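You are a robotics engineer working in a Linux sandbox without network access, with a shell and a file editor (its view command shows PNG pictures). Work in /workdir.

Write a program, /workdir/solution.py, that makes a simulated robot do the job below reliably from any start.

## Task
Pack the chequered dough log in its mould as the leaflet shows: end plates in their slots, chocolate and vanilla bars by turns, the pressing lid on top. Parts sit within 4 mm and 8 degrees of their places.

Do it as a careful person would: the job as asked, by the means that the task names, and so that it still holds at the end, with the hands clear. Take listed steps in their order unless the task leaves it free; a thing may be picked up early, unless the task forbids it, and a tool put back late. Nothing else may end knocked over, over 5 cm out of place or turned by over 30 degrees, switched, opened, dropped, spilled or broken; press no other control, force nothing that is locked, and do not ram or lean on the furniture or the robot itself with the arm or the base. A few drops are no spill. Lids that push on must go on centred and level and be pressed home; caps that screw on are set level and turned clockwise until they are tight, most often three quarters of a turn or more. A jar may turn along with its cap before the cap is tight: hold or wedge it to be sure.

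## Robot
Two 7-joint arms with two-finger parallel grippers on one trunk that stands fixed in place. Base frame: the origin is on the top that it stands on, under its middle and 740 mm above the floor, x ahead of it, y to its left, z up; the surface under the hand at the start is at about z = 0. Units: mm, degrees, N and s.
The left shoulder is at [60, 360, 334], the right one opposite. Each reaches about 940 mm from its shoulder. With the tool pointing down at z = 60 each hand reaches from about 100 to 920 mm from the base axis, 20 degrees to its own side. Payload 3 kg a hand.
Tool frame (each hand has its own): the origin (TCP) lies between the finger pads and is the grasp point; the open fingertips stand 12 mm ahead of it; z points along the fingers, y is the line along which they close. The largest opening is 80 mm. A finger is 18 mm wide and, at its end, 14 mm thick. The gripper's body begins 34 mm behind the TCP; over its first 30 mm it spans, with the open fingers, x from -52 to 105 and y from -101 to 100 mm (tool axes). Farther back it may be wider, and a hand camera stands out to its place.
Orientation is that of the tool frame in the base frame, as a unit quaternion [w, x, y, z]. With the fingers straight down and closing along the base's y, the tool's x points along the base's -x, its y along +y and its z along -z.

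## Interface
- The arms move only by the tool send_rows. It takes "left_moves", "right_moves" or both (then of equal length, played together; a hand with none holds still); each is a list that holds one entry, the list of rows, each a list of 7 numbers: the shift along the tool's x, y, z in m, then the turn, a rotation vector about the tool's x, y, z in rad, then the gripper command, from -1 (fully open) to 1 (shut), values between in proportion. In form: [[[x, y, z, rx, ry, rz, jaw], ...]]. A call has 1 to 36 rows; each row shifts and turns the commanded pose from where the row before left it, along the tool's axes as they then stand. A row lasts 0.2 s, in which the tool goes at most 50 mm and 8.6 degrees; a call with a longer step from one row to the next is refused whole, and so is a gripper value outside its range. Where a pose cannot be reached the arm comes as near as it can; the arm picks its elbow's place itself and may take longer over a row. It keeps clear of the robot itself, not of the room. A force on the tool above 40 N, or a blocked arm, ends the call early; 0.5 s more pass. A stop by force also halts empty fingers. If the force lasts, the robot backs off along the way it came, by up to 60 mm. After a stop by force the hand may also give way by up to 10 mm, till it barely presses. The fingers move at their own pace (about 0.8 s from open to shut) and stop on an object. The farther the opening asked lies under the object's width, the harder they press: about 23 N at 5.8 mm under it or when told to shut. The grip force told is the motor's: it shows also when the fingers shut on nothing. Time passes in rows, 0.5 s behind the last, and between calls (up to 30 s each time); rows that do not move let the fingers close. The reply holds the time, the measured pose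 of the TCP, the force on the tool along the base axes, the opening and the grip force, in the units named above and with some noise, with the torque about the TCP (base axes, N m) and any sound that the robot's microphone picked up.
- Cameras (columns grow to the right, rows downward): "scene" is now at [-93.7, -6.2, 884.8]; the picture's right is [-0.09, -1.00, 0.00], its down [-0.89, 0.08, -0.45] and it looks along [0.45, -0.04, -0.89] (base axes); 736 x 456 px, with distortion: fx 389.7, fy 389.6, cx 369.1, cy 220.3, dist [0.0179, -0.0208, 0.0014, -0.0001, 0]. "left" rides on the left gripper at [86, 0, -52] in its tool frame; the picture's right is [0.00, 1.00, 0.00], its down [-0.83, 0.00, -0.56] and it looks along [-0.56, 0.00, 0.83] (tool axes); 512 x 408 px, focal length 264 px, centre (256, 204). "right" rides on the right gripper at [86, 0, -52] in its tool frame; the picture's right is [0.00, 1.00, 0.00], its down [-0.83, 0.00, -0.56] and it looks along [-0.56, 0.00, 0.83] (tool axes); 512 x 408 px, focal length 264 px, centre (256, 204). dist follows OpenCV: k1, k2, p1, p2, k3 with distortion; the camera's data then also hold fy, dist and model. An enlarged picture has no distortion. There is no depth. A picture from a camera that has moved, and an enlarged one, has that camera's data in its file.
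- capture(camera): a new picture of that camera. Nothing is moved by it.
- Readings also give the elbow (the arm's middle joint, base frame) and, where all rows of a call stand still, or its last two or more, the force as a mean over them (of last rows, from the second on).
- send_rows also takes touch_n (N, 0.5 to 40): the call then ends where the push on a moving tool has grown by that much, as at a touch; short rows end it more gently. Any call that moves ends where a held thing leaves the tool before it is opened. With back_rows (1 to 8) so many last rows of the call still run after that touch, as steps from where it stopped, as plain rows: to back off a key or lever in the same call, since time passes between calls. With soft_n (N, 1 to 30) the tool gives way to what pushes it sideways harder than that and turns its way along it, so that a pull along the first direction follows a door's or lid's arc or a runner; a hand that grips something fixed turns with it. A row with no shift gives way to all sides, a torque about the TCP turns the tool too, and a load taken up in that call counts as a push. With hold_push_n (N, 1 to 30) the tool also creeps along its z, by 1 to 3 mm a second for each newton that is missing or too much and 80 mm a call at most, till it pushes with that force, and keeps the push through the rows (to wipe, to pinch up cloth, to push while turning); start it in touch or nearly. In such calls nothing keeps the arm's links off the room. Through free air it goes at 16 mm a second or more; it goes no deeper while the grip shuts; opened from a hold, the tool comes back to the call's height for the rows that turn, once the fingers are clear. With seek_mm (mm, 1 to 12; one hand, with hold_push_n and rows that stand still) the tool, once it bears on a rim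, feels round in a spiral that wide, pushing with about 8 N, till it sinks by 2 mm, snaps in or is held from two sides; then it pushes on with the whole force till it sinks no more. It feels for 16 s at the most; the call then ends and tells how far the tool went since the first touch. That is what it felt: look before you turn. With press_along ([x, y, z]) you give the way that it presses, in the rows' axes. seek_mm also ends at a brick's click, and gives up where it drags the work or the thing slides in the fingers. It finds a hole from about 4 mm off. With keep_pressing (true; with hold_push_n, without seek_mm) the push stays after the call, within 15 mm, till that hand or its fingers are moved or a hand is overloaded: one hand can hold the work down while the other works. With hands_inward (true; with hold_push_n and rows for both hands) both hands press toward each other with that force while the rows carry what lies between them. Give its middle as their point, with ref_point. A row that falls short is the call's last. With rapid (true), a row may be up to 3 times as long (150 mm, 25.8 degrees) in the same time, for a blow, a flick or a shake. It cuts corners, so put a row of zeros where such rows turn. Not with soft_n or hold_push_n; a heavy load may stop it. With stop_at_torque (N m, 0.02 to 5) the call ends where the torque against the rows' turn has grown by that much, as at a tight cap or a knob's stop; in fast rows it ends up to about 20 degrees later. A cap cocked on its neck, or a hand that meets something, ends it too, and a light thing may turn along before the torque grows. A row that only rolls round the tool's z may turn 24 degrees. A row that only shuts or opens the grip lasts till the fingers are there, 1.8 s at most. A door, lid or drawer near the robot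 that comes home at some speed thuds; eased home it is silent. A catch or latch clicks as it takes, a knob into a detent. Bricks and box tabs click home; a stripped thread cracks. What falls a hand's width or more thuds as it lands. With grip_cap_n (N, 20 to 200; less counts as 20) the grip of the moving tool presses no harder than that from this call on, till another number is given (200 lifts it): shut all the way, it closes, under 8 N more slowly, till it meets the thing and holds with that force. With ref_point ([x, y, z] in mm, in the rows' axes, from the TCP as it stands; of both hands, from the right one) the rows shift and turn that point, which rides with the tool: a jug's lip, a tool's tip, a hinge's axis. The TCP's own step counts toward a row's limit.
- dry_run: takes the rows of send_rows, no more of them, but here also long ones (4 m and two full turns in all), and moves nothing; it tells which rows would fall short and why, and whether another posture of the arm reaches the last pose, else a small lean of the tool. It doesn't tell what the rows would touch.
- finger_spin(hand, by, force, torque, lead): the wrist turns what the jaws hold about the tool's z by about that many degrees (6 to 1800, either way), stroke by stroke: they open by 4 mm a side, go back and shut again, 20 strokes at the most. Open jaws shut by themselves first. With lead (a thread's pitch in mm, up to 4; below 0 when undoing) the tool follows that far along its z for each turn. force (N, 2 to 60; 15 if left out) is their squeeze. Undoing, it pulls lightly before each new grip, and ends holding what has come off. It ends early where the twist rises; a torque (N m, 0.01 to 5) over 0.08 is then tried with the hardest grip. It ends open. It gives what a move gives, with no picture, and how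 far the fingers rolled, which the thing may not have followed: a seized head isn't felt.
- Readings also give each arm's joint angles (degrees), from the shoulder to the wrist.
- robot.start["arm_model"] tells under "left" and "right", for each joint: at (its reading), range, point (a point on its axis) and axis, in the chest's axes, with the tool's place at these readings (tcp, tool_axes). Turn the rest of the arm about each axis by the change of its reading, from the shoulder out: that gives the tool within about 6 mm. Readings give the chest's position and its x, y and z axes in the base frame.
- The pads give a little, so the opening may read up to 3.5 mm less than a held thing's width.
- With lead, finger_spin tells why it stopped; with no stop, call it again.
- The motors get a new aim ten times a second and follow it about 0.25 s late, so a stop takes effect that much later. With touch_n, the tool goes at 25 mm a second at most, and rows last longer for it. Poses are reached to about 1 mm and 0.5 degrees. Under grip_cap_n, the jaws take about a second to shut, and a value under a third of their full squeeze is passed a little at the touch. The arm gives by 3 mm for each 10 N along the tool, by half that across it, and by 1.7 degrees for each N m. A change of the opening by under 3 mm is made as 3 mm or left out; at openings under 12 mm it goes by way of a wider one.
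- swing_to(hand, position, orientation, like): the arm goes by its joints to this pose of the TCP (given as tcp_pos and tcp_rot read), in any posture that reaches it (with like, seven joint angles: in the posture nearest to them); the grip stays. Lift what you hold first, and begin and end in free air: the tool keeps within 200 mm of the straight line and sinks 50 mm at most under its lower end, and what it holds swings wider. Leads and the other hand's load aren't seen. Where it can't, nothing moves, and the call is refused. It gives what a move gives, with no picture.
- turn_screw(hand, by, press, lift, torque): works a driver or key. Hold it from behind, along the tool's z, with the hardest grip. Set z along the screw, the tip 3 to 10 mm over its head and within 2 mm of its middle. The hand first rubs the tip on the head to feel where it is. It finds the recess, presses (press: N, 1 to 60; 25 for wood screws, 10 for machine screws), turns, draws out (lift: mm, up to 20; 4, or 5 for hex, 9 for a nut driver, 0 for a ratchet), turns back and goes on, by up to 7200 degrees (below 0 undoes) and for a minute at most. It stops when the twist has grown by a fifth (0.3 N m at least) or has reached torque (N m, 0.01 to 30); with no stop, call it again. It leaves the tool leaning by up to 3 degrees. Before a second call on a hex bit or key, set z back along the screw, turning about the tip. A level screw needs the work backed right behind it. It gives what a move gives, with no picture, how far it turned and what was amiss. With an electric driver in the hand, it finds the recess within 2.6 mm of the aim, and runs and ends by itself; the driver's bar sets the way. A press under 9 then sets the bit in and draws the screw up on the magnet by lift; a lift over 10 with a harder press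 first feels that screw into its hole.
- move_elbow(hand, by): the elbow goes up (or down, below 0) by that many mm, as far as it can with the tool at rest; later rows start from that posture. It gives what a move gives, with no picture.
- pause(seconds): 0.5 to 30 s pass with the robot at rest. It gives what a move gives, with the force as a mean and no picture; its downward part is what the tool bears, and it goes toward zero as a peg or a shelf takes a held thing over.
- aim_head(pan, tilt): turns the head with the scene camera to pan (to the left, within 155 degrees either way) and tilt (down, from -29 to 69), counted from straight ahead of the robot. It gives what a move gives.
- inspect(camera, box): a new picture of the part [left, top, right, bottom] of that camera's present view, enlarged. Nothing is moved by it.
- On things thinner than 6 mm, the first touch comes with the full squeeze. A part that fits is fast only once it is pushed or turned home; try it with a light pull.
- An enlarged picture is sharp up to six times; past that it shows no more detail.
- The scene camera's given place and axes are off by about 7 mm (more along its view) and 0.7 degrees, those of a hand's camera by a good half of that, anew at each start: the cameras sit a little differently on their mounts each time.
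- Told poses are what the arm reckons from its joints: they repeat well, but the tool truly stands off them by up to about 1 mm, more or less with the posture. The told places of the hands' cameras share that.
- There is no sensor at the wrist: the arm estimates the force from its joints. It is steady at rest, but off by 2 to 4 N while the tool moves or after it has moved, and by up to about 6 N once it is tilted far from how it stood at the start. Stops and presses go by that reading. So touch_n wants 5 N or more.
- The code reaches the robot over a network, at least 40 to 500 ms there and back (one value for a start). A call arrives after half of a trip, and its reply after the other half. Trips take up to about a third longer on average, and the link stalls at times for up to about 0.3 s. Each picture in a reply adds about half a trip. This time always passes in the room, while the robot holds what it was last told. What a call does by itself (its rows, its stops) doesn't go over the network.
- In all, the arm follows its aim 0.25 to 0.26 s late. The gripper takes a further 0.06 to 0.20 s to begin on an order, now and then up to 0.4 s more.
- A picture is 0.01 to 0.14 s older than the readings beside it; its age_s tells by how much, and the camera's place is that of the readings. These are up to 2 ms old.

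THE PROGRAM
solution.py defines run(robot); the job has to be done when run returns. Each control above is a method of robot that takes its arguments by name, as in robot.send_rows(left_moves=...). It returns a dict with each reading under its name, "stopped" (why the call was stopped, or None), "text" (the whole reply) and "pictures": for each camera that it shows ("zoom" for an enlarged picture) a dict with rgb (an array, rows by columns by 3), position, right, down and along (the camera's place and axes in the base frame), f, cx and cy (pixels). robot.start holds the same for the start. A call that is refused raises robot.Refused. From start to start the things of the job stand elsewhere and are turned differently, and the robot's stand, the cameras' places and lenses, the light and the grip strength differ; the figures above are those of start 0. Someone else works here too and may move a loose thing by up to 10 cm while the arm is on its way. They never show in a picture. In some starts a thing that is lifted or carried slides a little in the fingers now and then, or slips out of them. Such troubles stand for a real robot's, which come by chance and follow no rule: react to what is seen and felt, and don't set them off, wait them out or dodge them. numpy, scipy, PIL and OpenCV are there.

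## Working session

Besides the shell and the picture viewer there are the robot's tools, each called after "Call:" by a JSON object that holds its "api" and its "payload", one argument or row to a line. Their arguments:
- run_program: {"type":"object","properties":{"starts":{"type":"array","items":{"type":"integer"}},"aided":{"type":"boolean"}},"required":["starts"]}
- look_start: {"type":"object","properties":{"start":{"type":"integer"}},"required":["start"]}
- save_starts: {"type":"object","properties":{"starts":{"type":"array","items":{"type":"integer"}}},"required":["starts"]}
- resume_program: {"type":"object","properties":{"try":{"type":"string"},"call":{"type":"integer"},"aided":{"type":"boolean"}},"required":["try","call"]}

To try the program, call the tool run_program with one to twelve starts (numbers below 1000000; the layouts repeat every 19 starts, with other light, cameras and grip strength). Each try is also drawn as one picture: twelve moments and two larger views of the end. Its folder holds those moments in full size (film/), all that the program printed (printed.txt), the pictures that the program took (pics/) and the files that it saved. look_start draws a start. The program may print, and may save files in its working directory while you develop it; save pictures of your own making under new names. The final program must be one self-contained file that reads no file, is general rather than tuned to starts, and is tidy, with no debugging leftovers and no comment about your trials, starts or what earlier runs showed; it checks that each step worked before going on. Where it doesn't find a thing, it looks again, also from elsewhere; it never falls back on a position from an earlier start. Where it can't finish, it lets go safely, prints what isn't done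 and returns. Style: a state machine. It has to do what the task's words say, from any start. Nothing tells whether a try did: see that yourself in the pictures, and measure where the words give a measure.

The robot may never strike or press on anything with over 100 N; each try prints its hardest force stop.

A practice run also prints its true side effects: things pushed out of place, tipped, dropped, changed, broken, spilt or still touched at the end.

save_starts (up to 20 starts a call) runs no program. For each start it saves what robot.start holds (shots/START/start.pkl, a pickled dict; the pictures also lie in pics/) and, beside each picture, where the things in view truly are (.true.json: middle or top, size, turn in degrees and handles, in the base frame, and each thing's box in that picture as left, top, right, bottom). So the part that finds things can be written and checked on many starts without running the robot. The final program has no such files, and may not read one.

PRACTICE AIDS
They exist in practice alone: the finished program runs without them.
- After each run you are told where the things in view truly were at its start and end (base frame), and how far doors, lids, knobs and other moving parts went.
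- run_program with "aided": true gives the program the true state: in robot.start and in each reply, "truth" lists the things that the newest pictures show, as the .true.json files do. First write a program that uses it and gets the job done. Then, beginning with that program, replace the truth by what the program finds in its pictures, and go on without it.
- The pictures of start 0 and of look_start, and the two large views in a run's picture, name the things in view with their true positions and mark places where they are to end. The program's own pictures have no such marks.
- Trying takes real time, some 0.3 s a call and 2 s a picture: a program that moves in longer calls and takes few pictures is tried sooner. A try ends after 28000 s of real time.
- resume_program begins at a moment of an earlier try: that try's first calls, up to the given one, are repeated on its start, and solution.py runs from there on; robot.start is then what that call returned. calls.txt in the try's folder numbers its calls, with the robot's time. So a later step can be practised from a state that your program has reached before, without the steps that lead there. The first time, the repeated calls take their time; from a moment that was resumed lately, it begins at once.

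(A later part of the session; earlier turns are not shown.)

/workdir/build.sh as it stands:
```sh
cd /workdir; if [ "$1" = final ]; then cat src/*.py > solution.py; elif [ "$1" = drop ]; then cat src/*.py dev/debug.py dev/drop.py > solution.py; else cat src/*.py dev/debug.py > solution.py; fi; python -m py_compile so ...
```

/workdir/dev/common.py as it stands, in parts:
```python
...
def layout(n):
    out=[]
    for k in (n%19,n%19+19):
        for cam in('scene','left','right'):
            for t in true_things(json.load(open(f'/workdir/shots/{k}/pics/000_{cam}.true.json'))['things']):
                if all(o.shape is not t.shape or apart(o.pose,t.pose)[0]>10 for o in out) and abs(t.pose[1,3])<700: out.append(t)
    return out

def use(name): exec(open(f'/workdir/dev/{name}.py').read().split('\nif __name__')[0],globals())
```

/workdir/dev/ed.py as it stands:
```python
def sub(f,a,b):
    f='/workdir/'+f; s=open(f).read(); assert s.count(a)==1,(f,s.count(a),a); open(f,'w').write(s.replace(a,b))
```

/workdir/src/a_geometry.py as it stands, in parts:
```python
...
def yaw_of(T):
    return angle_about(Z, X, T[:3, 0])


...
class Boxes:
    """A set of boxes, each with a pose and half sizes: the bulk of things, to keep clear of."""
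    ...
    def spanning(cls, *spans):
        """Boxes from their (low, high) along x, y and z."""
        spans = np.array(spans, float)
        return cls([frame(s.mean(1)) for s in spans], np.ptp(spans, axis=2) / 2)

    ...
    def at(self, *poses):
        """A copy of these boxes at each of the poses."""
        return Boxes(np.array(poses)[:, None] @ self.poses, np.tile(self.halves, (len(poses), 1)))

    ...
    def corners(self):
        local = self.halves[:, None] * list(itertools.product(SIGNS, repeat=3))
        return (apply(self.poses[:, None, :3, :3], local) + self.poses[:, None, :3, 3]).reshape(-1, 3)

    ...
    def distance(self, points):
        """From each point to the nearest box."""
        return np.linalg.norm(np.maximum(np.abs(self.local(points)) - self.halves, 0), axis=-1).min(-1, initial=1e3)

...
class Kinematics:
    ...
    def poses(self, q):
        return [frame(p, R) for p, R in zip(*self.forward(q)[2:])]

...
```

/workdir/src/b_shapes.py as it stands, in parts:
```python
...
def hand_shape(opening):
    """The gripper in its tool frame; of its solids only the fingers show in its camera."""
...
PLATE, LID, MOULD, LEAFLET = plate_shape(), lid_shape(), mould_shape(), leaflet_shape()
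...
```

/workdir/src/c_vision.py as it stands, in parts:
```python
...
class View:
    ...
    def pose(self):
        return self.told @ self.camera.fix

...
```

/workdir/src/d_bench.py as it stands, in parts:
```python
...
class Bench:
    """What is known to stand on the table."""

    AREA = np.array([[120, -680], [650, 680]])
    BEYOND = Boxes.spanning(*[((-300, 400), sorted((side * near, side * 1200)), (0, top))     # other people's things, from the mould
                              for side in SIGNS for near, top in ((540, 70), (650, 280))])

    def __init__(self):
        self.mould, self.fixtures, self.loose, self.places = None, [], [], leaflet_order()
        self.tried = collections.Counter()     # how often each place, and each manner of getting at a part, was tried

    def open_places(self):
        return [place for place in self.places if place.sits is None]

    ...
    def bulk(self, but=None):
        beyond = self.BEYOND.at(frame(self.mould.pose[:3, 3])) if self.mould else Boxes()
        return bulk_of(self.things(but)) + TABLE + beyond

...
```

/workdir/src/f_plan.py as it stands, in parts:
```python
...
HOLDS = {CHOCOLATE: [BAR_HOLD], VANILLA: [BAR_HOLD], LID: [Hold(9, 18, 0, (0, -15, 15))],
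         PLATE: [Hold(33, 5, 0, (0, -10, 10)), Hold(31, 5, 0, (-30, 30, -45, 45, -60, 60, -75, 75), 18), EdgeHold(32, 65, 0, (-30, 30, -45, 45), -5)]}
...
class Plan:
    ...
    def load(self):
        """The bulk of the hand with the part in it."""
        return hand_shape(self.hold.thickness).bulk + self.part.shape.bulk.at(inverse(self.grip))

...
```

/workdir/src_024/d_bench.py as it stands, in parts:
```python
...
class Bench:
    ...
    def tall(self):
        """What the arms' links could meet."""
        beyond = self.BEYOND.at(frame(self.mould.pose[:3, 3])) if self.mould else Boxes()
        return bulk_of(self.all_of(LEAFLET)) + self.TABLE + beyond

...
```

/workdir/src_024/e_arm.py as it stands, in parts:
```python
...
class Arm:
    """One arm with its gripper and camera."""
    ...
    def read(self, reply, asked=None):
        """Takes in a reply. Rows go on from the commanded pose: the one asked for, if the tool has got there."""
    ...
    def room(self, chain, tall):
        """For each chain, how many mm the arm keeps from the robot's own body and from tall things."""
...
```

View /workdir/dev/a.png

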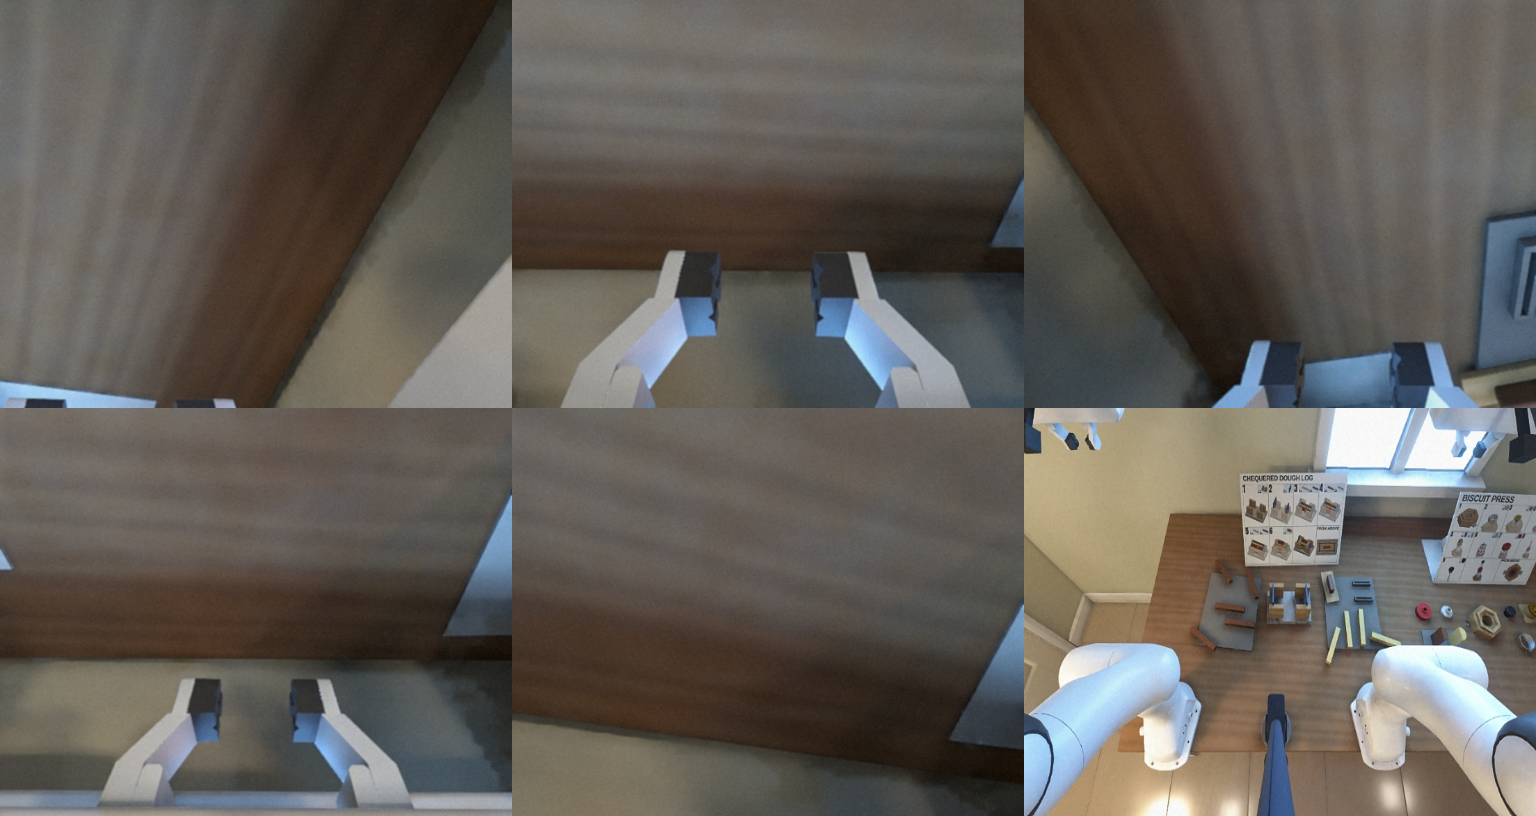

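```bash
cd /workdir; sed -n 51,60p src_024/d_bench.py; grep -n "def room" -A14 src_024/e_arm.py
```

```text
    def bulk(self, but=None):
        return bulk_of([thing for thing in self.things(but) if thing.shape is not LEAFLET]) + self.tall()

    def tall(self):
        """What the arms' links could meet."""
        beyond = self.BEYOND.at(frame(self.mould.pose[:3, 3])) if self.mould else Boxes()
        return bulk_of(self.all_of(LEAFLET)) + self.TABLE + beyond

    def missing(self, shape):
        wanted = {LEAFLET: 1, BOARD: 2}.get(shape) or sum(place.shape is shape for place in self.open_places())
82:    def room(self, chain, tall):
83-        """For each chain, how many mm the arm keeps from the robot's own body and from tall things."""
84-        points, _, tcp, tool = chain
85-        limbs = np.stack([points[:, 6], points[:, 5], (points[:, 5] + points[:, 3]) / 2, points[:, 3]], 1)
86-        balls = np.concatenate([limbs, tcp[:, None] + apply(tool[:, None], self.HAND_ENDS)], 1)
87-        room = self.other_arm.distance(balls)
88-        room[:, :4] = np.minimum(room[:, :4], tall.distance(limbs))
89-        columns = [(self.shoulder * (1, side, height), radius) for side in SIGNS for height, radius in ((1, 85), (0.35, 110))]
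90-        for top, radius in columns + [((0, 0, 900), 35)]:
91-            room = np.minimum(room, np.linalg.norm(np.maximum(balls - top, (-1e4, -1e4, 0)), axis=-1) - radius)
92-        return (room - self.RADII).min(1)
93-
94-    def follow(self, q, way, tall):
95-        """Takes postures along a way of the tool; gives the margin that each keeps, in degrees, and its last posture."""
96-        q, margin = q.copy(), np.full(len(q), 30.0)
```

```bash
cd /workdir; python - <<'E'
exec(open('/workdir/dev/common.py').read()); use('p2')
np.set_printoptions(precision=0)
a=arms[0]; print(a.joints.point-a.joints.tcp); print(a.joints.poses(Arm.PARK)[0][:3], hand_shape(80).bulk.at(a.joints.poses(Arm.PARK)[0]).corners.max(0))
for k in range(19):
    s=pickle.load(open(f'shots/{k}/start.pkl','rb')); b=layout(k)
    m=[t for t in b if t.shape is MOULD][0]; l=[t for t in b if t.shape is LEAFLET][0]
    print(k,m.pose[:2,3],l.pose[:2,3],round(yaw_of(l.pose)),s['left_tcp_pos'],s['right_tcp_pos'], max(t.pose[0,3] for t in b if t.shape in HOLDS))
E
```

```text
[[-550. -154.  -24.]
 [-550. -154.  -24.]
 [-534. -151.  291.]
 [-455. -129.  287.]
 [ -85.  -24.  207.]
 [ -85.  -24.  207.]
 [  -0.    0.  100.]]
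[[  -1.    0.   -0.  315.]
 [   0.    1.   -0. -360.]
 [   0.   -0.   -1.  618.]] [ 367. -256.  818.]
0 [370.  50.] [563.  76.] -91 [586.5, 320.7, 257.2] [610.0, -205.7, 358.4] 488.0
1 [370. -50.] [549.   3.] -86 [540.6, 171.2, 319.6] [459.2, -289.9, 272.1] 471.0
2 [370. -50.] [546. -33.] -96 [625.3, 150.7, 316.1] [474.1, -301.1, 321.4] 462.0
3 [ 370. -150.] [ 542. -209.] -92 [586.1, 58.8, 286.2] [393.0, -352.3, 333.2] 478.0
4 [370.  50.] [553.  28.] -92 [553.9, 214.2, 362.6] [558.4, -187.9, 325.6] 485.0
5 [370.  50.] [559. 100.] -92 [603.6, 248.0, 304.1] [540.3, -155.6, 344.8] 488.0
6 [370. -50.] [522. -85.] -90 [518.8, 171.0, 292.9] [572.8, -373.3, 311.9] 476.0
7 [370. 100.] [561.  70.] -93 [480.3, 469.5, 272.7] [660.2, -128.1, 279.2] 512.0
8 [370. -50.] [548. -78.] -93 [643.9, 211.5, 319.8] [464.4, -339.6, 306.7] 474.0
9 [320.  50.] [488. -17.] -85 [515.7, 339.3, 298.7] [566.0, -223.0, 339.1] 442.0
10 [370.  50.] [558. 125.] -89 [581.2, 325.7, 262.8] [487.4, -175.4, 312.5] 471.0
11 [370. -50.] [551. -74.] -91 [599.7, 141.4, 274.3] [486.6, -247.3, 277.4] 480.0
12 [370. -50.] [543. -98.] -92 [652.7, 199.0, 362.9] [537.7, -273.5, 286.3] 488.0
13 [370.  50.] [532.  79.] -90 [546.7, 391.5, 294.3] [567.2, -118.2, 328.2] 469.0
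14 [370. -50.] [543. -68.] -88 [603.0, 159.7, 263.4] [536.6, -324.9, 270.1] 501.0
15 [320. 100.] [486.  84.] -90 [426.8, 335.8, 365.5] [683.8, -124.6, 352.1] 424.0
16 [370.   0.] [539.  31.] -89 [489.8, 258.7, 343.1] [545.3, -267.7, 258.8] 472.0
17 [370.  50.] [539.  12.] -87 [557.4, 310.5, 346.0] [612.6, -165.7, 297.3] 499.0
18 [370. -50.] [545.   0.] -86 [571.3, 155.7, 326.2] [542.7, -360.9, 352.5] 468.0
```

```bash
cd /workdir; python - <<'E'
exec(open('dev/ed.py').read())
sub('src/e_arm.py',"        room[:, :4] = np.minimum(room[:, :4], tall.distance(limbs))","        room[:, 1:4] = np.minimum(room[:, 1:4], tall.distance(limbs[:, 1:]))")
sub('src/d_bench.py',"""    BEYOND = Boxes.spanning(*[((-300, 400), sorted((side * near, side * 1200)), (0, top))     # other people's things, from the mould
                              for side in SIGNS for near, top in ((540, 70), (650, 280))])""",
"""    BEYOND = Boxes.spanning(((350, 900), (-1200, 1200), (0, 1200)),     # the wall and other people's things, from the mould
                            *[((-300, 400), sorted((side * near, side * 1200)), (0, top))
                              for side in SIGNS for near, top in ((540, 70), (650, 280))])""")
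E
export OMP_NUM_THREADS=1 OPENBLAS_NUM_THREADS=1; (python dev/p2.py 0 1 2 3 4 5 6 7 8 9 > dev/p2a.out 2>&1 &) ; timeout 560 python dev/p2.py 10 11 12 13 14 15 16 17 18 > dev/p2b.out 2>&1; sleep 10; cut -c1-520 dev/p2a.out dev/p2b.out
```

```text
0 b2 34 r7 r16 l12 l11 r14 Drag([292. -94.]>[ 290. -125.] l2 s30 y0 l0 was 66 9s) l6 r16 Drag([ 271. -226.]>[ 300. -179.] l2 s-55 y180 l0 was None 7s) l11 l20o32 Push([ 259. -312.]>[ 262. -212.] l17 s y90 l[ 0. 12.  0.] was None 10s) l11 r40g2o32 r3
1 b2 5 r3 r12 l4 l14 l11 l12 r13 l16p10d10.0 r11 r28p30d11.5 r29p30d11.0 r3
2 b2 41 r3 r14 l2 l14 r14 l11 Push([270. 112.]>[273.  72.] r10 s y0 l[0. 0. 0.] was None 6s) r9 l17p10d10.0 Push([384. 270.]>[394. 171.] r5 s y-90 l[0. 0. 0.] was None 12s) l3 Drag([ 222. -423.]>[ 252. -415.] r33 s30 y0 l30 was None 17s) l33 r14 r17
3 b2 16 r4 r16 l2 l23 l14 l29p10 r11 r39p20d10.8 l21g5o32 r31p30d11.5 Drag([204. 248.]>[259. 150.] r15 s30 y180 l-20 was None 9s) r11 r8
4 b2 4 r3 r9 l2 l10 l14 l8 r10 l13 r11 l29p20d10.8 r28 r24g4o32
5 b2 4 r2 r7 l6 l12 r12 l8 l18 l13 r11 l15 r16 r13o32
6 b2 4 r3 r14 l8 l13 l13 l10 r14 l20 r10 r35p30d11.5 r23p10d10.0 r8
7 b2 36 r6 r7 l11 r15 r21 l7 l26 l12 Drag([512. 263.]>[467. 311.] l13 s30 y0 l-30 was None 11s) l1 l13 Drag([267. 396.]>[315. 368.] l31 s-55 y0 l-30 was None 19s) r17 r4
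8 b2 5 r4 r19 l2 l14 l6 l11 l15 l37p20d10.8g5 r9 l39p20d10.8 r13 r4
9 b2 7 r11 l10 l7 l8 r15 l28p20 r15 l33g3o23 r21p10 l13 r40p10d10.0 r7
10 b2 15 r3 r8 l9 l12 r13 l10 r16 l16 r13 Drag([243. -96.]>[248. -65.] l2 s-30 y0 l0 was None 4s) l9 Drag([438. 210.]>[460. 232.] l4 s-30 y0 l0 was 47 3s) l6 Push([401. -96.]>[496. -63.] l3 s y90 l[0. 0. 0.] was None 3s) r6
11 b2 17 r4 r19 l1 l12 l10 l10 l13 l38g2o23 r9 l40p30d11.0 Push([224. 264.]>[207. 166.] r15 s y-90 l[-12.  -0.  -0.] was None 13s) r31g3o23 r3
12 b2 45 r3 r16 l13 l15 l7 l19 r11 l35g3o32 r10 Drag([ 224. -420.]>[ 298. -353.] l11 s0 y0 l-30 was None 24s) l15 Push([249. 284.]>[213. 191.] r6 s y-90 l[0. 0. 0.] was None 15s) r24p20d10.8 r2
13 b2 25 r6 r9 l6 l12 l13 l9 r19 Drag([ 301. -101.]>[ 274. -116.] l4 s-30 y0 l-10 was 53 11s) l11 r11 Drag([ 254. -327.]>[ 338. -222.] l5 s55 y180 l10 was 55 10s) l13 r30p30d11.0 r4
14 b2 41 r3 r16 l11 l20 l13 l13 r12 l16 l23g4o32 Drag([ 255. -426.]>[ 308. -412.] r28 s55 y0 l30 was None 17s) l22p10d10.0 Drag([256. 284.]>[333. 238.] r14 s-55 y180 l20 was None 19s) r13 r18p15
15 b2 59 r9 r16 r10 l14 l31 l9 l39p10d10.0g3o32 l33p30d12.5 Drag([244. 401.]>[301. 319.] r9 s0 y180 l-20 was None 18s) r10 l34p10d10.0g2 Push([191. 244.]>[172. 177.] r16 s y-90 l[-25.  -0.  -0.] was None 27s) r36p20d10.8o32 Push([394. -67.]>[ 411. -103.] l16 s y0 l[ 0. 25.  0.] was None 4s) r3
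16 b2 58 r3 r14 l8 l13 r14 l10 r15 l37g2o32 l37p20g2o32 Drag([ 216. -363.]>[ 282. -288.] l9 s0 y180 l-20 was None 35s) l13 Drag([247. 354.]>[337. 287.] r33 s30 y0 l-30 was None 17s) r14 r2
17 b2 5 r3 r9 l4 l10 l9 l7 r16 l17 r27 l15 r34 r2
18 b2 32 r3 r11 l8 l11 l6 l11 l15 l16 r9 r32p30d11.5 Push([205. 240.]>[165. 238.] r30 s y0 l[ -0. -25.  -0.] was None 14s) Drag([165. 238.]>[170. 138.] r9 s0 y180 l-20 was 47 13s) r10 r5
```

```bash
cd /workdir; sh build.sh
```

```text
1807 solution.py
```

Call:
{"api": "run_program", "payload": {
  "starts": [2,3,14,15],
  "aided": true
}}

```text
start 2: the program ran to its end; ended at 1222 s after 574 calls; force stops 0; side effects: none; picture: runs/028_start2/film.png
truly, at the start (base frame, mm): chocolate dough bar middle [270.0, 112.0, 9.0], turned -176.0 degrees; vanilla dough bar middle [222.0, -207.0, 19.0], turned -166.0 degrees; chocolate dough bar middle [304.0, 244.0, 19.0], turned -84.0 degrees; vanilla dough bar middle [289.0, -280.0, 19.0], turned 3.0 degrees; chocolate dough bar middle [353.0, 249.0, 19.0], turned -84.0 degrees; vanilla dough bar middle [291.0, -334.0, 19.0], turned 3.0 degrees; chocolate dough bar middle [384.0, 270.0, 19.0], turned -84.0 degrees; vanilla dough bar middle [222.0, -423.0, 9.0], turned -90.0 degrees; chocolate dough bar middle [462.0, 260.0, 19.0], turned -84.0 degrees; end plate middle [402.0, -357.0, 51.0], turned -87.0 degrees; end plate middle [462.0, -354.0, 51.0], turned -87.0 degrees; pressing lid middle [400.0, -227.0, 28.0], turned 95.0 degrees; leaflet middle [639.0, -43.0, 133.0], turned -96.0 degrees; mould parts board middle [360.0, -304.0, 12.0], turned -87.0 degrees; log mould middle [370.0, -50.0, 43.0], turned -90.0 degrees; dough bar board middle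 [353.0, 249.0, 5.0], turned -84.0 degrees
truly, at the end (base frame, mm): chocolate dough bar middle [351.0, -49.0, 29.0], turned -90.0 degrees; chocolate dough bar middle [370.0, -49.0, 47.0], turned -90.0 degrees; chocolate dough bar middle [361.0, 181.0, 19.0], turned -84.0 degrees; vanilla dough bar middle [351.0, -51.0, 47.0], turned 90.0 degrees; chocolate dough bar middle [389.0, -51.0, 65.0], turned -90.0 degrees; vanilla dough bar middle [220.0, -463.0, 9.0], turned -92.0 degrees; end plate middle [370.0, -114.0, 61.0], turned 0.0 degrees; end plate middle [370.0, 14.0, 61.0], turned 0.0 degrees; pressing lid middle [400.0, -227.0, 28.0], turned 95.0 degrees
setback in close_in: the left hand has no room at the vanilla bar
setback in approach: the right hand has no room at the chocolate bar
setback in approach: the right hand has no room at the vanilla bar
not done: bar 2 of layer 3, bar 3 of layer 3, pressing lid

start 3: the program ran to its end; ended at 825 s after 550 calls; force stops 0; side effects: none; picture: runs/028_start3/film.png
truly, at the start (base frame, mm): chocolate dough bar middle [204.0, 248.0, 9.0], turned -106.0 degrees; vanilla dough bar middle [255.0, -296.0, 18.0], turned 81.0 degrees; chocolate dough bar middle [297.0, 142.0, 19.0], turned -97.0 degrees; vanilla dough bar middle [306.0, -386.0, 19.0], turned 1.0 degrees; chocolate dough bar middle [346.0, 136.0, 19.0], turned -97.0 degrees; vanilla dough bar middle [307.0, -440.0, 19.0], turned 1.0 degrees; chocolate dough bar middle [396.0, 130.0, 19.0], turned -97.0 degrees; vanilla dough bar middle [308.0, -493.0, 19.0], turned 1.0 degrees; chocolate dough bar middle [402.0, 22.0, 19.0], turned -28.0 degrees; end plate middle [418.0, -465.0, 51.0], turned -89.0 degrees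; end plate middle [478.0, -464.0, 51.0], turned -89.0 degrees; pressing lid middle [443.0, -354.0, 28.0], turned 1.0 degrees; mould parts board middle [376.0, -411.0, 12.0], turned -89.0 degrees; leaflet middle [635.0, -212.0, 133.0], turned -92.0 degrees; log mould middle [370.0, -150.0, 43.0], turned -90.0 degrees; dough bar board middle [346.0, 136.0, 5.0], turned -97.0 degrees
truly, at the end (base frame, mm): chocolate dough bar middle [351.0, -150.0, 65.0], turned -90.0 degrees; vanilla dough bar middle [351.0, -150.0, 47.0], turned 90.0 degrees; chocolate dough bar middle [351.0, -149.0, 29.0], turned -90.0 degrees; vanilla dough bar middle [389.0, -152.0, 47.0], turned 90.0 degrees; vanilla dough bar middle [371.0, -151.0, 65.0], turned 90.0 degrees; end plate middle [370.0, -215.0, 61.0], turned 0.0 degrees; end plate middle [371.0, -85.0, 61.0], turned -180.0 degrees; pressing lid middle [370.0, -150.0, 92.0], turned 90.0 degrees
the log is packed

start 14: the program ran to its end; ended at 755 s after 478 calls; force stops 0; side effects: none; picture: runs/028_start14/film.png
truly, at the start (base frame, mm): chocolate dough bar middle [256.0, 284.0, 19.0], turned -123.0 degrees; vanilla dough bar middle [238.0, -219.0, 19.0], turned 155.0 degrees; chocolate dough bar middle [312.0, 197.0, 19.0], turned -96.0 degrees; vanilla dough bar middle [290.0, -283.0, 19.0], turned 0.0 degrees; chocolate dough bar middle [362.0, 191.0, 19.0], turned -96.0 degrees; vanilla dough bar middle [298.0, -339.0, 19.0], turned 176.0 degrees; chocolate dough bar middle [411.0, 186.0, 19.0], turned -96.0 degrees; vanilla dough bar middle [255.0, -426.0, 18.0], turned -103.0 degrees; chocolate dough bar middle [501.0, 232.0, 18.0], turned -142.0 degrees; end plate middle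 [400.0, -365.0, 51.0], turned -90.0 degrees; end plate middle [460.0, -365.0, 51.0], turned -90.0 degrees; pressing lid middle [446.0, -226.0, 28.0], turned 9.0 degrees; leaflet middle [636.0, -65.0, 133.0], turned -88.0 degrees; mould parts board middle [360.0, -310.0, 12.0], turned -90.0 degrees; dough bar board middle [362.0, 191.0, 5.0], turned -96.0 degrees; log mould middle [370.0, -50.0, 43.0], turned -90.0 degrees
truly, at the end (base frame, mm): chocolate dough bar middle [351.0, -49.0, 65.0], turned -90.0 degrees; vanilla dough bar middle [388.0, -51.0, 47.0], turned 90.0 degrees; chocolate dough bar middle [389.0, -50.0, 65.0], turned -90.0 degrees; vanilla dough bar middle [351.0, -51.0, 47.0], turned 90.0 degrees; chocolate dough bar middle [352.0, -50.0, 29.0], turned -90.0 degrees; vanilla dough bar middle [369.0, -51.0, 65.0], turned -90.0 degrees; chocolate dough bar middle [389.0, -50.0, 29.0], turned 90.0 degrees; end plate middle [371.0, 14.0, 61.0], turned 0.0 degrees; end plate middle [370.0, -115.0, 61.0], turned 0.0 degrees; pressing lid middle [370.0, -49.0, 92.0], turned 90.0 degrees
setback in approach: the left arm finds no way
the log is packed

start 15: the program ran to its end; ended at 976 s after 529 calls; force stops 0; side effects: none; picture: runs/028_start15/film.png
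truly, at the start (base frame, mm): chocolate dough bar middle [191.0, 244.0, 18.0], turned 74.0 degrees; vanilla dough bar middle [184.0, -35.0, 9.0], turned 4.0 degrees; chocolate dough bar middle [244.0, 401.0, 19.0], turned -55.0 degrees; vanilla dough bar middle [252.0, -137.0, 19.0], turned 1.0 degrees; chocolate dough bar middle [295.0, 287.0, 19.0], turned 150.0 degrees; vanilla dough bar middle [264.0, -191.0, 19.0], turned -169.0 degrees; chocolate dough bar middle [374.0, 434.0, 19.0], turned 73.0 degrees; vanilla dough bar middle [188.0, -255.0, 18.0], turned 22.0 degrees; chocolate dough bar middle [419.0, 281.0, 19.0], turned -102.0 degrees; end plate middle [364.0, -216.0, 51.0], turned -89.0 degrees; end plate middle [424.0, -215.0, 51.0], turned -89.0 degrees; pressing lid middle [394.0, -67.0, 28.0], turned 25.0 degrees; leaflet middle [580.0, 84.0, 133.0], turned -90.0 degrees; dough bar board middle [308.0, 369.0, 5.0], turned -86.0 degrees; log mould middle [320.0, 100.0, 43.0], turned -90.0 degrees
truly, at the end (base frame, mm): chocolate dough bar middle [302.0, 98.0, 65.0], turned 91.0 degrees; vanilla dough bar middle [301.0, 99.0, 47.0], turned 90.0 degrees; chocolate dough bar middle [339.0, 101.0, 29.0], turned 90.0 degrees; chocolate dough bar middle [301.0, 101.0, 29.0], turned 90.0 degrees; vanilla dough bar middle [321.0, 98.0, 65.0], turned 90.0 degrees; chocolate dough bar middle [320.0, 100.0, 47.0], turned -90.0 degrees; end plate middle [320.0, 35.0, 61.0], turned 0.0 degrees; end plate middle [320.0, 164.0, 61.0], turned 0.0 degrees; pressing lid middle [320.0, 100.0, 92.0], turned 90.0 degrees
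setback in close_in: the left hand has no room at the chocolate bar
setback in lower: the vanilla bar has slid too far in the fingers
the log is packed
```

```bash
cd /workdir; grep -n "^choose\|plan \|STOPPED\|!!" runs/028_start2/log.txt | tail -62 | cut -c1-170; cat dev/lg.sh
```

```text
162:   plan left [461.6 260.   19. ] cost 12 [ 0.   0.  13.5  0.   0.   0. ] 28 0
203:choose #145 t=257 cpu=76 bar 1 of layer 1
204:choose #145 t=257 cpu=76 bar 1 of layer 1
205:   plan left [ 220.5 -206.2   18.6] cost 6 Push [ 197.2 -109.    18.6    0.7   -9.1   13.4] 90 [0. 0. 0.] 4.5
225:choose #158 t=286 cpu=84 bar 2 of layer 1
226:   plan left [ 212.9 -182.     9. ] cost 9 Drag [ 225.1 -128.     9.     0.    -0.   -40.2] 180 -20 35.0
248:choose #173 t=320 cpu=94 bar 2 of layer 1
249:   plan left [ 225.2 -128.7    9.1] cost 9 [ 0.   0.  13.5  0.   0.   0. ] 28 0
260:choose #180 t=331 cpu=97 bar 2 of layer 1
261:   plan left [ 208.3 -182.3    9. ] cost 9 Drag [ 228.6 -120.3    9.     0.     0.    44.5] 180 20 35.0
274:  !! Setback('the left hand has no room at the vanilla bar')
277:choose #189 t=364 cpu=114 bar 2 of layer 1
278:   plan left [ 207.9 -182.9    9.1] cost 13 Push [182.5 -86.2   9.1  -0.    0.   14.7] 90 [ 0. 12.  0.] 4.5
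297:choose #201 t=398 cpu=130 bar 2 of layer 1
298:   plan left [183.  -88.1   9. ] cost 9 [ 0.   0.  13.5  0.   0.   0. ] 28 0
337:choose #232 t=441 cpu=133 bar 2 of layer 1
338:choose #232 t=441 cpu=133 bar 2 of layer 1
339:   plan right [302.7 245.3  19. ] cost 13 [  0.    0.   13.5   0.    0.  180. ] 28 0
349:  !! Setback('the right hand has no room at the chocolate bar')
352:choose #242 t=462 cpu=136 bar 3 of layer 1
353:   plan right [268.6 116.4   9. ] cost 4 Drag [218.9 111.4   9.    0.   -0.1   5.8] 0 0 35.0
371:   STOPPED send_rows stopped in row 10 (right hand): the force on the tool changed by as much as was asked; the commanded pose now lies on the row's line, as far alon
381:choose #261 t=507 cpu=154 bar 3 of layer 1
394:choose #269 t=516 cpu=166 bar 3 of layer 1
395:   plan right [216.4 112.2   9. ] cost 9 [ 0.   0.  13.5  0.   0.   0. ] 28 0
433:choose #298 t=573 cpu=172 bar 3 of layer 1
434:choose #298 t=573 cpu=172 bar 3 of layer 1
435:   plan left [ 290.6 -333.1   18.9] cost 6 Push [ 250.6 -334.9   18.9   -0.     0.     2.5] -90 [0. 0. 0.] -4.0
456:choose #315 t=625 cpu=196 bar 1 of layer 2
457:   plan left [ 287.2 -279.6   18.9] cost 16 [ 0.   0.  13.5  0.   0.   0. ] 28 0
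496:choose #348 t=673 cpu=200 bar 1 of layer 2
497:choose #348 t=673 cpu=200 bar 1 of layer 2
498:   plan right [303.1 244.5  19. ] cost 17 [ 0.   0.  13.5  0.   0.   0. ] 28 0
536:choose #379 t=716 cpu=203 bar 2 of layer 2
537:choose #379 t=716 cpu=203 bar 2 of layer 2
538:   plan left [ 254.7 -333.8   18.9] cost 18 [  0.    0.   13.5   0.    0.  180. ] 28 0
576:choose #411 t=761 cpu=205 bar 3 of layer 2
577:choose #411 t=761 cpu=205 bar 3 of layer 2
578:   plan right [352.4 250.6  19. ] cost 7 Push [359.9 181.1  19.   -0.   -0.   96.2] 0 [0. 0. 0.] -4.0
597:choose #428 t=803 cpu=218 bar 1 of layer 3
598:   plan left [384.1 270.9  19. ] cost 14 [  0.    0.   13.5   0.    0.  180. ] 28 0
636:choose #462 t=853 cpu=223 bar 1 of layer 3
637:choose #462 t=853 cpu=223 bar 1 of layer 3
638:   plan left [ 221.2 -422.2    9.5] cost 20 Push [ 221.3 -462.2    9.5   -0.5   -1.    90.2] -90 [-25.  -0.  -0.] 4.5
657:choose #476 t=897 cpu=246 bar 2 of layer 3
658:   plan right [ 218.3 -462.3    9.2] cost 36 Drag [ 267.8 -437.4    9.2   -0.5   -1.1  144.2] 180 20 35.0
667:  !! Setback('the right hand has no room at the vanilla bar')
670:choose #488 t=931 cpu=260 bar 2 of layer 3
675:choose #496 t=951 cpu=276 bar 2 of layer 3
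680:choose #502 t=969 cpu=292 bar 2 of layer 3
685:choose #508 t=990 cpu=309 bar 2 of layer 3
690:choose #514 t=1006 cpu=323 bar 2 of layer 3
695:choose #520 t=1029 cpu=343 bar 2 of layer 3
700:choose #526 t=1051 cpu=362 bar 2 of layer 3
705:choose #532 t=1073 cpu=381 bar 2 of layer 3
710:choose #538 t=1091 cpu=395 bar 2 of layer 3
715:choose #544 t=1112 cpu=414 bar 2 of layer 3
720:choose #550 t=1134 cpu=433 bar 2 of layer 3
725:choose #556 t=1156 cpu=452 bar 2 of layer 3
730:choose #562 t=1177 cpu=470 bar 2 of layer 3
735:choose #568 t=1199 cpu=489 bar 2 of layer 3
740:choose #574 t=1220 cpu=508 bar 2 of layer 3
# usage: lg.sh run from to
sed -n "${2:-1},${3:-9999}p" /workdir/runs/$1*/log.txt | sed -e 's/  */ /g' -e 's/\[ /[/g' -e 's/chocolate/choc/;s/vanilla/van/' | cut -c1-${4:-170}
```

View /workdir/runs/028_start2/film.png

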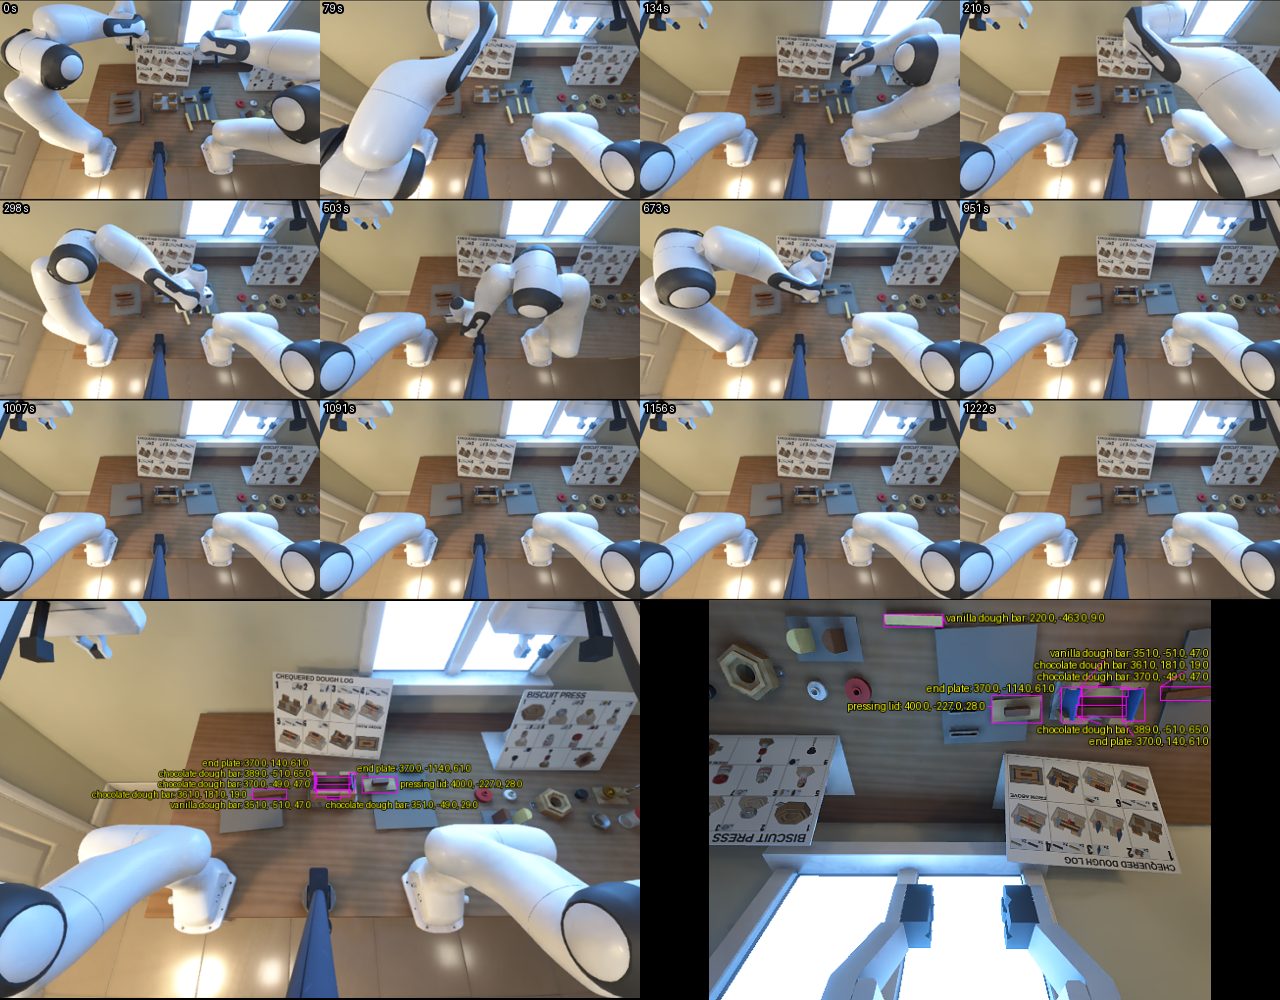

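```bash
cd /workdir; sh dev/lg.sh 028_start2 636 680 210; echo ....; sh dev/lg.sh 028_start2 248 276 210; echo ...; sh dev/lg.sh 028_start2 338 352 210;  sh dev/lg.sh 028_start2 371 394 160
```

```text
choose #462 t=853 cpu=223 bar 1 of layer 3
choose #462 t=853 cpu=223 bar 1 of layer 3
 plan left [221.2 -422.2 9.5] cost 20 Push [221.3 -462.2 9.5 -0.5 -1. 90.2] -90 [-25. -0. -0.] 4.5
approach #462 t=853 cpu=245 bar 2 of layer 3
 #465 swing left [51. 54. 24. 59. 4. 79. -113.] off 0.3
 #466 l to [305.3 -339.4 200.6] off [0. 0.1 -0.1] [0. 0. 0.] F [0.6, 0.4, -0.4] w 0.0 18.0
 #467 l to [305.3 -339.4 200.5] off [0.1 0.1 -0.1] [0. 0. 0.] F [0.6, 0.3, -0.4] w 0.0 18.1
 v468 settle van bar 0.97 at [221.1 -422.6 9.2] moved [-0.5 0.1 -0.3 0. 0. -0.1] err [-0.9 0.4 0.2] 0.1 tilt 1.0/0 TUMBLED 
 v468 fit board 1.00 at [358.6 -303.9 -0.1] moved [-0.1 1.1 0. 0. -0. 0. ] err [-1.4 0.1 -12.1] -0.3 tilt 0.0/0 
 v468 fit board 0.00 at [352.8 249.7 0. ] moved [0. 0. 0. 0. 0. 0.] err [-7.2 553.7 -12. ] 3.1 tilt 0.0/0 
 dry every row is in reach
nudge #469 t=884 cpu=245 bar 2 of layer 3
 #470 l to [226. -340.6 64.3] off [-0.7 -0.7 0.5] [0.1 -0. -0. ] F [-0.7, 0.6, 0.6] w 0.0 18.5
 #471 l to [226. -340.6 29.3] off [0.3 0. -0.1] [0.1 -0. -0. ] F [-0.4, 0.6, -0.4] w 0.0 18.8
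 #472 l to [226.1 -340.6 29.3] off [0.2 0. 0.1] [0.1 -0. -0. ] F [-0.3, 0.7, -0.5] w 0.0 18.5
 #473 l to [226.1 -388.6 29.3] off [-0.5 -0.7 0.5] [-0.2 -0.2 -0.1] F [-1.1, 2.4, -1.0] w 0.0 17.9
 #474 l to [225.9 -388.8 29.4] off [-0.2 -0.4 0.5] [-0.2 0. 0.1] F [-1.0, 2.4, -1.1] w 0.0 18.3
 #475 l to [225.9 -382.9 200. ] off [0.2 0.6 1. ] [-0.2 -0.1 0.1] F [0.0, -0.5, -2.0] w 0.0 18.0
 v476 fit board 1.00 at [358.9 -304. -0.1] moved [-0.1 -0.3 -0. -0. 0. -0.1] err [-1.1 -0. -12.1] -0.4 tilt 0.0/0 
 v476 fit board 0.00 at [352.8 249.7 0. ] moved [0. 0. 0. 0. 0. 0.] err [-7.2 553.7 -12. ] 3.1 tilt 0.0/0 
 v476 settle van bar 0.81 at [218.3 -462.3 9.2] moved [0.9 2.6 0.1 -0. 0.4 -0.9] err [-1.7 0.7 0.2] 1.2 tilt 0.9/0 TUMBLED 
choose #476 t=897 cpu=246 bar 2 of layer 3
 plan right [218.3 -462.3 9.2] cost 36 Drag [267.8 -437.4 9.2 -0.5 -1.1 144.2] 180 20 35.0
approach #476 t=897 cpu=260 bar 2 of layer 3
 #483 swing right [5. -90. -78. 169. -59. 93. 86.] off 1.6
 #484 r to [216.5 -523.2 186.1] off [-0.1 -0.1 0.1] [0. 0. 0.] F [-1.2, -0.9, 1.0] w 0.0 20.2
 #485 r to [216.5 -523.2 186.1] off [-0.2 -0.1 0.1] [0. 0. 0.] F [-1.1, -0.9, 1.0] w 27.9 0.0
 v486 settle van bar 0.98 at [219.4 -462.5 8.5] moved [-0.2 -1. -0.7 0. -0. -0.6] err [-0.6 0.5 -0.5] 0.6 tilt 0.9/0 TUMBLED 
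 v486 fit board 0.96 at [361.5 -304.6 -0.1] moved [-0.7 -2.5 0. 0. 0. -0.1] 
 v486 fit board 0.00 at [352.8 249.7 0. ] moved [0. 0. 0. 0. 0. 0.] 
 dry right hand would fall short: row 1, 2, 3, 4, 5 (row 1: the arm would meet the robot's body; short by 67.0 mm and 0.0 degrees; another posture of the arm reaches the last pose)
 !! Setback('the right hand has no room at the van bar')
recover #487 t=928 cpu=260 bar 2 of layer 3
 #488 r to [215.8 -531.8 211.6] off [0.1 -0.4 -0.8] [0. 0. 0.] F [0.3, 0.7, -1.1] w 27.9 0.1
choose #488 t=931 cpu=260 bar 2 of layer 3
search #488 t=931 cpu=275 bar 2 of layer 3
 v496 fit board 0.96 at [360.1 -305. -0.1] moved [-0.3 1.4 -0. 0. 0. -0. ] 
 v496 fit board 0.90 at [353.5 249.4 0. ] moved [-0.3 -0.7 0. 0. 0. -0.2] 
 v496 settle pressing lid 0.88 at [399. -226.9 27.9] moved [-0.2 1. -0. 0.3 -0. 0.3] err [-1. 0.1 -0.1] -0.4 tilt 0.1/0 
choose #496 t=951 cpu=276 bar 2 of layer 3
search #496 t=951 cpu=290 bar 2 of layer 3
 v502 fit board 0.96 at [360. -305. -0.1] moved [-0. 0. -0. 0. 0. -0.] 
 v502 fit board 0.91 at [353.6 249.4 0. ] moved [-0. -0.1 -0. 0. 0. -0. ] 
 v502 settle pressing lid 0.88 at [399. -226.9 27.9] moved [-0.2 1. -0. 0.3 -0. 0.3] err [-1. 0.1 -0.1] -0.4 tilt 0.1/0 
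choose #502 t=969 cpu=292 bar 2 of layer 3
....
choose #173 t=320 cpu=94 bar 2 of layer 1
 plan left [225.2 -128.7 9.1] cost 9 [0. 0. 13.5 0. 0. 0. ] 28 0
approach #173 t=320 cpu=94 bar 2 of layer 1
 #177 swing left [59. 1. 8. 137. -0. 42. 28.] off 17.4
 #178 l to [250.1 -97.8 212.2] off [0. 0. 0.] [0. 0. 0.1] F [-1.0, -0.9, -2.3] w 0.0 20.3
 #179 l to [250.1 -97.8 212.2] off [0. 0. -0.1] [0. 0. 0.1] F [-1.0, -0.8, -2.3] w 27.9 0.1
 v180 settle van bar 0.12 at [220.4 -132.7 9. ] moved [-1.1 -6.2 -0.1 0. -0. -4.5] err [11.4 50.3 -0. ] -59.6 tilt 0.0/90 
 v180 fit board 0.62 at [359.6 -309.9 -0.1] moved [-2.6 -0.5 0. -0. -0. -0.3] err [-0.4 -5.9 -12.1] -0.8 tilt 0.0/0 
 v180 fit board 0.00 at [353.3 251.2 0. ] moved [0. 0. 0. 0. 0. 0.] err [0.3 2.2 -5. ] 0.2 tilt 0.0/0 
 v180 settle van bar 1.00 at [287.2 -279.6 18.9] moved [0.4 -0. -0. -0. 0. -0.4] err [-1.8 0.4 -0.1] -0.9 tilt 0.0/0 
 v180 settle pressing lid 0.71 at [289.7 -325.7 18. ] moved [8.4 -30. -27.8 -0.3 -0. 0.9] err [-110.3 -98.7 -10. ] 88.0 tilt 0.0/0 
 v180 settle van bar 1.00 at [208.3 -182.3 9. ] moved [0.8 -0.9 -0. 0. -0. -1.5] err [-0.7 0.7 -0. ] -0.5 tilt 0.0/90 
choose #180 t=331 cpu=97 bar 2 of layer 1
 plan left [208.3 -182.3 9. ] cost 9 Drag [228.6 -120.3 9. 0. 0. 44.5] 180 20 35.0
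approach #180 t=331 cpu=112 bar 2 of layer 1
 #182 swing left [75. 15. 1. 123. -29. 46. -69.] off 2.6
 #183 l to [236.5 -174.6 185.9] off [0.2 0. -0.3] [-0.1 -0. -0.1] F [0.6, -1.3, -0.6] w 0.0 20.3
 #184 l to [236.5 -174.6 185.8] off [0.1 0. -0.2] [-0.1 -0. -0.1] F [0.7, -1.3, -0.5] w 27.9 0.1
 v185 settle van bar 1.00 at [207.8 -182.6 9. ] moved [-0.5 -0.2 0. -0. -0. 0.1] err [-1.2 0.4 -0. ] -0.4 tilt 0.0/90 
 v185 fit board 0.67 at [358.5 -306.1 -0.1] moved [3.8 0.9 -0. -0. -0. 0.2] err [-1.5 -2.1 -12.1] -0.7 tilt 0.0/0 
 v185 fit board 0.00 at [353.3 251.2 0. ] moved [0. 0. 0. 0. 0. 0.] err [-6.7 555.2 -12. ] 3.2 tilt 0.0/0 
 v185 settle pressing lid 0.55 at [285.4 -291.5 45.9] moved [5.4 4.6 -0. -0.1 0.1 -0.1] err [-114.6 -64.5 17.9] 87.1 tilt 0.2/0 
 dry every row is in reach
close_in #186 t=356 cpu=114 bar 2 of layer 1
 #187 l to [237.4 -174.9 65.8] off [0.2 0.2 0.1] [0.1 -0.1 0.2] F [-0.3, -1.7, 1.4] w 27.9 0.0
 v188 settle van bar 1.00 at [207.9 -182.9 9.1] moved [0. -0.3 0.1 0. 0.1 0.1] err [-1.1 0.1 0.1] -0.3 tilt 0.0/90 
 !! Setback('the left hand has no room at the van bar')
recover #188 t=360 cpu=114 bar 2 of layer 1
 #189 l to [229.1 -176.6 200. ] off [-0.4 -0.2 -0.1] [-0.1 0.1 -0.1] F [1.6, -1.6, -0.7] w 27.9 0.0
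...
choose #232 t=441 cpu=133 bar 2 of layer 1
 plan right [302.7 245.3 19. ] cost 13 [0. 0. 13.5 0. 0. 180. ] 28 0
approach #232 t=441 cpu=134 bar 3 of layer 1
 #238 swing right [13. 55. 71. 93. -54. 73. -182.] off 1.4
 #239 r to [341.9 249.8 222.3] off [0.1 0. 0.2] [0.1 -0.1 0. ] F [-2.1, 0.0, 0.8] w 0.0 20.5
 #240 r to [342. 249.8 222.4] off [-0. 0. 0.1] [0.1 -0.1 0. ] F [-2.2, 0.0, 0.8] w 27.9 0.0
 v241 settle choc bar 0.98 at [301.9 239.5 9. ] moved [-5.7 1.4 -10. 0. 0. 0. ] err [-2.1 -4.5 -10. ] 0.2 tilt 0.0/0 
 v241 fit board 0.00 at [361.8 -308.4 -0.1] moved [0. 0. 0. 0. 0. 0.] err [8.8 -557.4 -5.1] -3.8 tilt 0.0/0 
 v241 fit board 1.00 at [353.5 249.9 0. ] moved [0.8 5.1 0. 0. -0. -0.4] err [0.5 0.9 -5. ] 0.2 tilt 0.0/0 
 v241 settle choc bar 1.00 at [384.1 270.9 19. ] moved [-0.2 -1. -0. -0. -0. -0.1] err [0.1 0.9 0. ] -0.3 tilt 0.0/0 
 v241 settle choc bar 0.75 at [268.6 116.4 9. ] moved [-1. 3.1 -0.1 -0. -0.1 2.3] err [-1.4 4.4 -0. ] 1.8 tilt 0.1/0 
 !! Setback('the right hand has no room at the choc bar')
recover #241 t=458 cpu=136 bar 3 of layer 1
 #242 r to [341.6 249.7 247.2] off [0.8 -0. 0.7] [0. 0. 0.] F [-2.2, 0.3, -1.2] w 27.9 0.1
choose #242 t=462 cpu=136 bar 3 of layer 1
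 STOPPED send_rows stopped in row 10 (right hand): the force on the tool changed by as much as was asked; the commanded pose now lies on the row's line, as far 
 #258 r to [172.2 106.6 25.5] off [-0.1 0.2 3.7] [-0. 0.1 0. ] F [-1.6, -0.7, 1.6] w 17.1 0.2
 #259 r to [172.1 106.8 29.2] off [0. 0. 0.1] [-0. 0.1 -0. ] F [-1.5, -0.5, 1.3] w 28.2 0.1
 #260 r to [172.2 106.8 200. ] off [-0.1 -0.3 0.9] [-0.1 -0. -0.1] F [-1.7, -0.7, -1.4] w 28.2 0.1
 v261 fit board 0.00 at [361.8 -308.4 -0.1] moved [0. 0. 0. 0. 0. 0.] err [8.8 -557.4 -5.1] -3.8 tilt 0.0/0 
 v261 fit board 0.89 at [358.6 250.4 0. ] moved [0.2 -1.4 0. 0. -0. -0. ] err [5.6 1.4 -5. ] 0.2 tilt 0.0/0 
 v261 settle choc bar 0.94 at [216.1 110.5 9. ] moved [-1.9 0.6 0. 0. 0. -0.4] err [-0.9 1.5 0. ] -0.4 tilt 0.0/0 
 v261 settle choc bar 0.95 at [216.1 110.5 9. ] moved [2. -2.5 0. -0. -0. 3.6] err [-0.9 1.5 0. ] -0.4 tilt 0.0/0 
 v261 settle choc bar 0.27 at [340. 53.2 9. ] moved [0. 3.2 -0. -0. -0. -0.1] err [-48. 103.2 -20. ] 89.9 tilt 0.0/0 
 v261 settle choc bar 0.39 at [290.5 -15.6 9. ] moved [4.3 0.7 0. -0. 0. 1.9] err [-97.5 34.4 -20. ] -0.1 tilt 0.0/0 
choose #261 t=507 cpu=154 bar 3 of layer 1
search #261 t=507 cpu=154 bar 3 of layer 1
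 v269 fit board 0.89 at [359.7 -305. -0.1] moved [3.5 1.9 -0. 0. -0. 0.2] 
 v269 fit board 0.75 at [356.7 249.7 0. ] moved [-0.4 2. -0. 0. -0. -0.2] 
 v269 settle pressing lid 0.60 at [279.9 -296.1 45.9] moved [-5.6 -4.4 0. 0.1 -0. -0.1] err [-120.1 -69.1 17.9] 87.1 tilt 0.2/0 
 v269 settle choc bar 0.45 at [215.8 -276.8 9. ] moved [4.5 1.7 -0. -0. -0. -3.8] err [-172.2 -226.8 -20. ] 2.2 tilt 0.0/0 
 v269 settle choc bar 0.41 at [298.1 -68.7 9. ] moved [2.2 4. 0. 0. 0. 1.7] err [-89.9 -18.7 -20. ] -0.3 tilt 0.0/0 
 v269 settle choc bar 0.84 at [216.4 112.2 9. ] moved [-1.6 -5.8 0. 0. -0. 3.7] err [-0.6 3.2 0. ] -0.3 tilt 0.0/0 
 v269 settle choc bar 0.35 at [518.4 -86. 9. ] moved [6. 0.8 0. 0. 0. -3.8] err [130.4 -36. -20. ] -5.8 tilt 0.0/0 
 v269 settle choc bar 0.39 at [209.2 268.2 9. ] moved [3.3 1.5 0. -0. -0. 0.1] err [-94.8 24.2 -10. ] 0.1 tilt 0.0/0 
 v269 settle choc bar 0.36 at [525.6 -14.4 9. ] moved [7.4 1.8 0. 0. -0. 4.3] err [137.6 35.6 -20. ] -5.7 tilt 0.0/0 
 v269 settle choc bar 0.47 at [388.1 -198.9 23.7] moved [-1.4 5.1 4.8 0.1 -4.8 2.1] err [0.1 -148.9 -5.3] 8.1 tilt 4.8/0 
 v269 settle choc bar 0.36 at [533.7 65.5 9. ] moved [3.6 -0.6 0. -0. -0. -3.7] err [145.7 115.5 -20. ] -5.7 tilt 0.0/0 
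choose #269 t=516 cpu=166 bar 3 of layer 1
```

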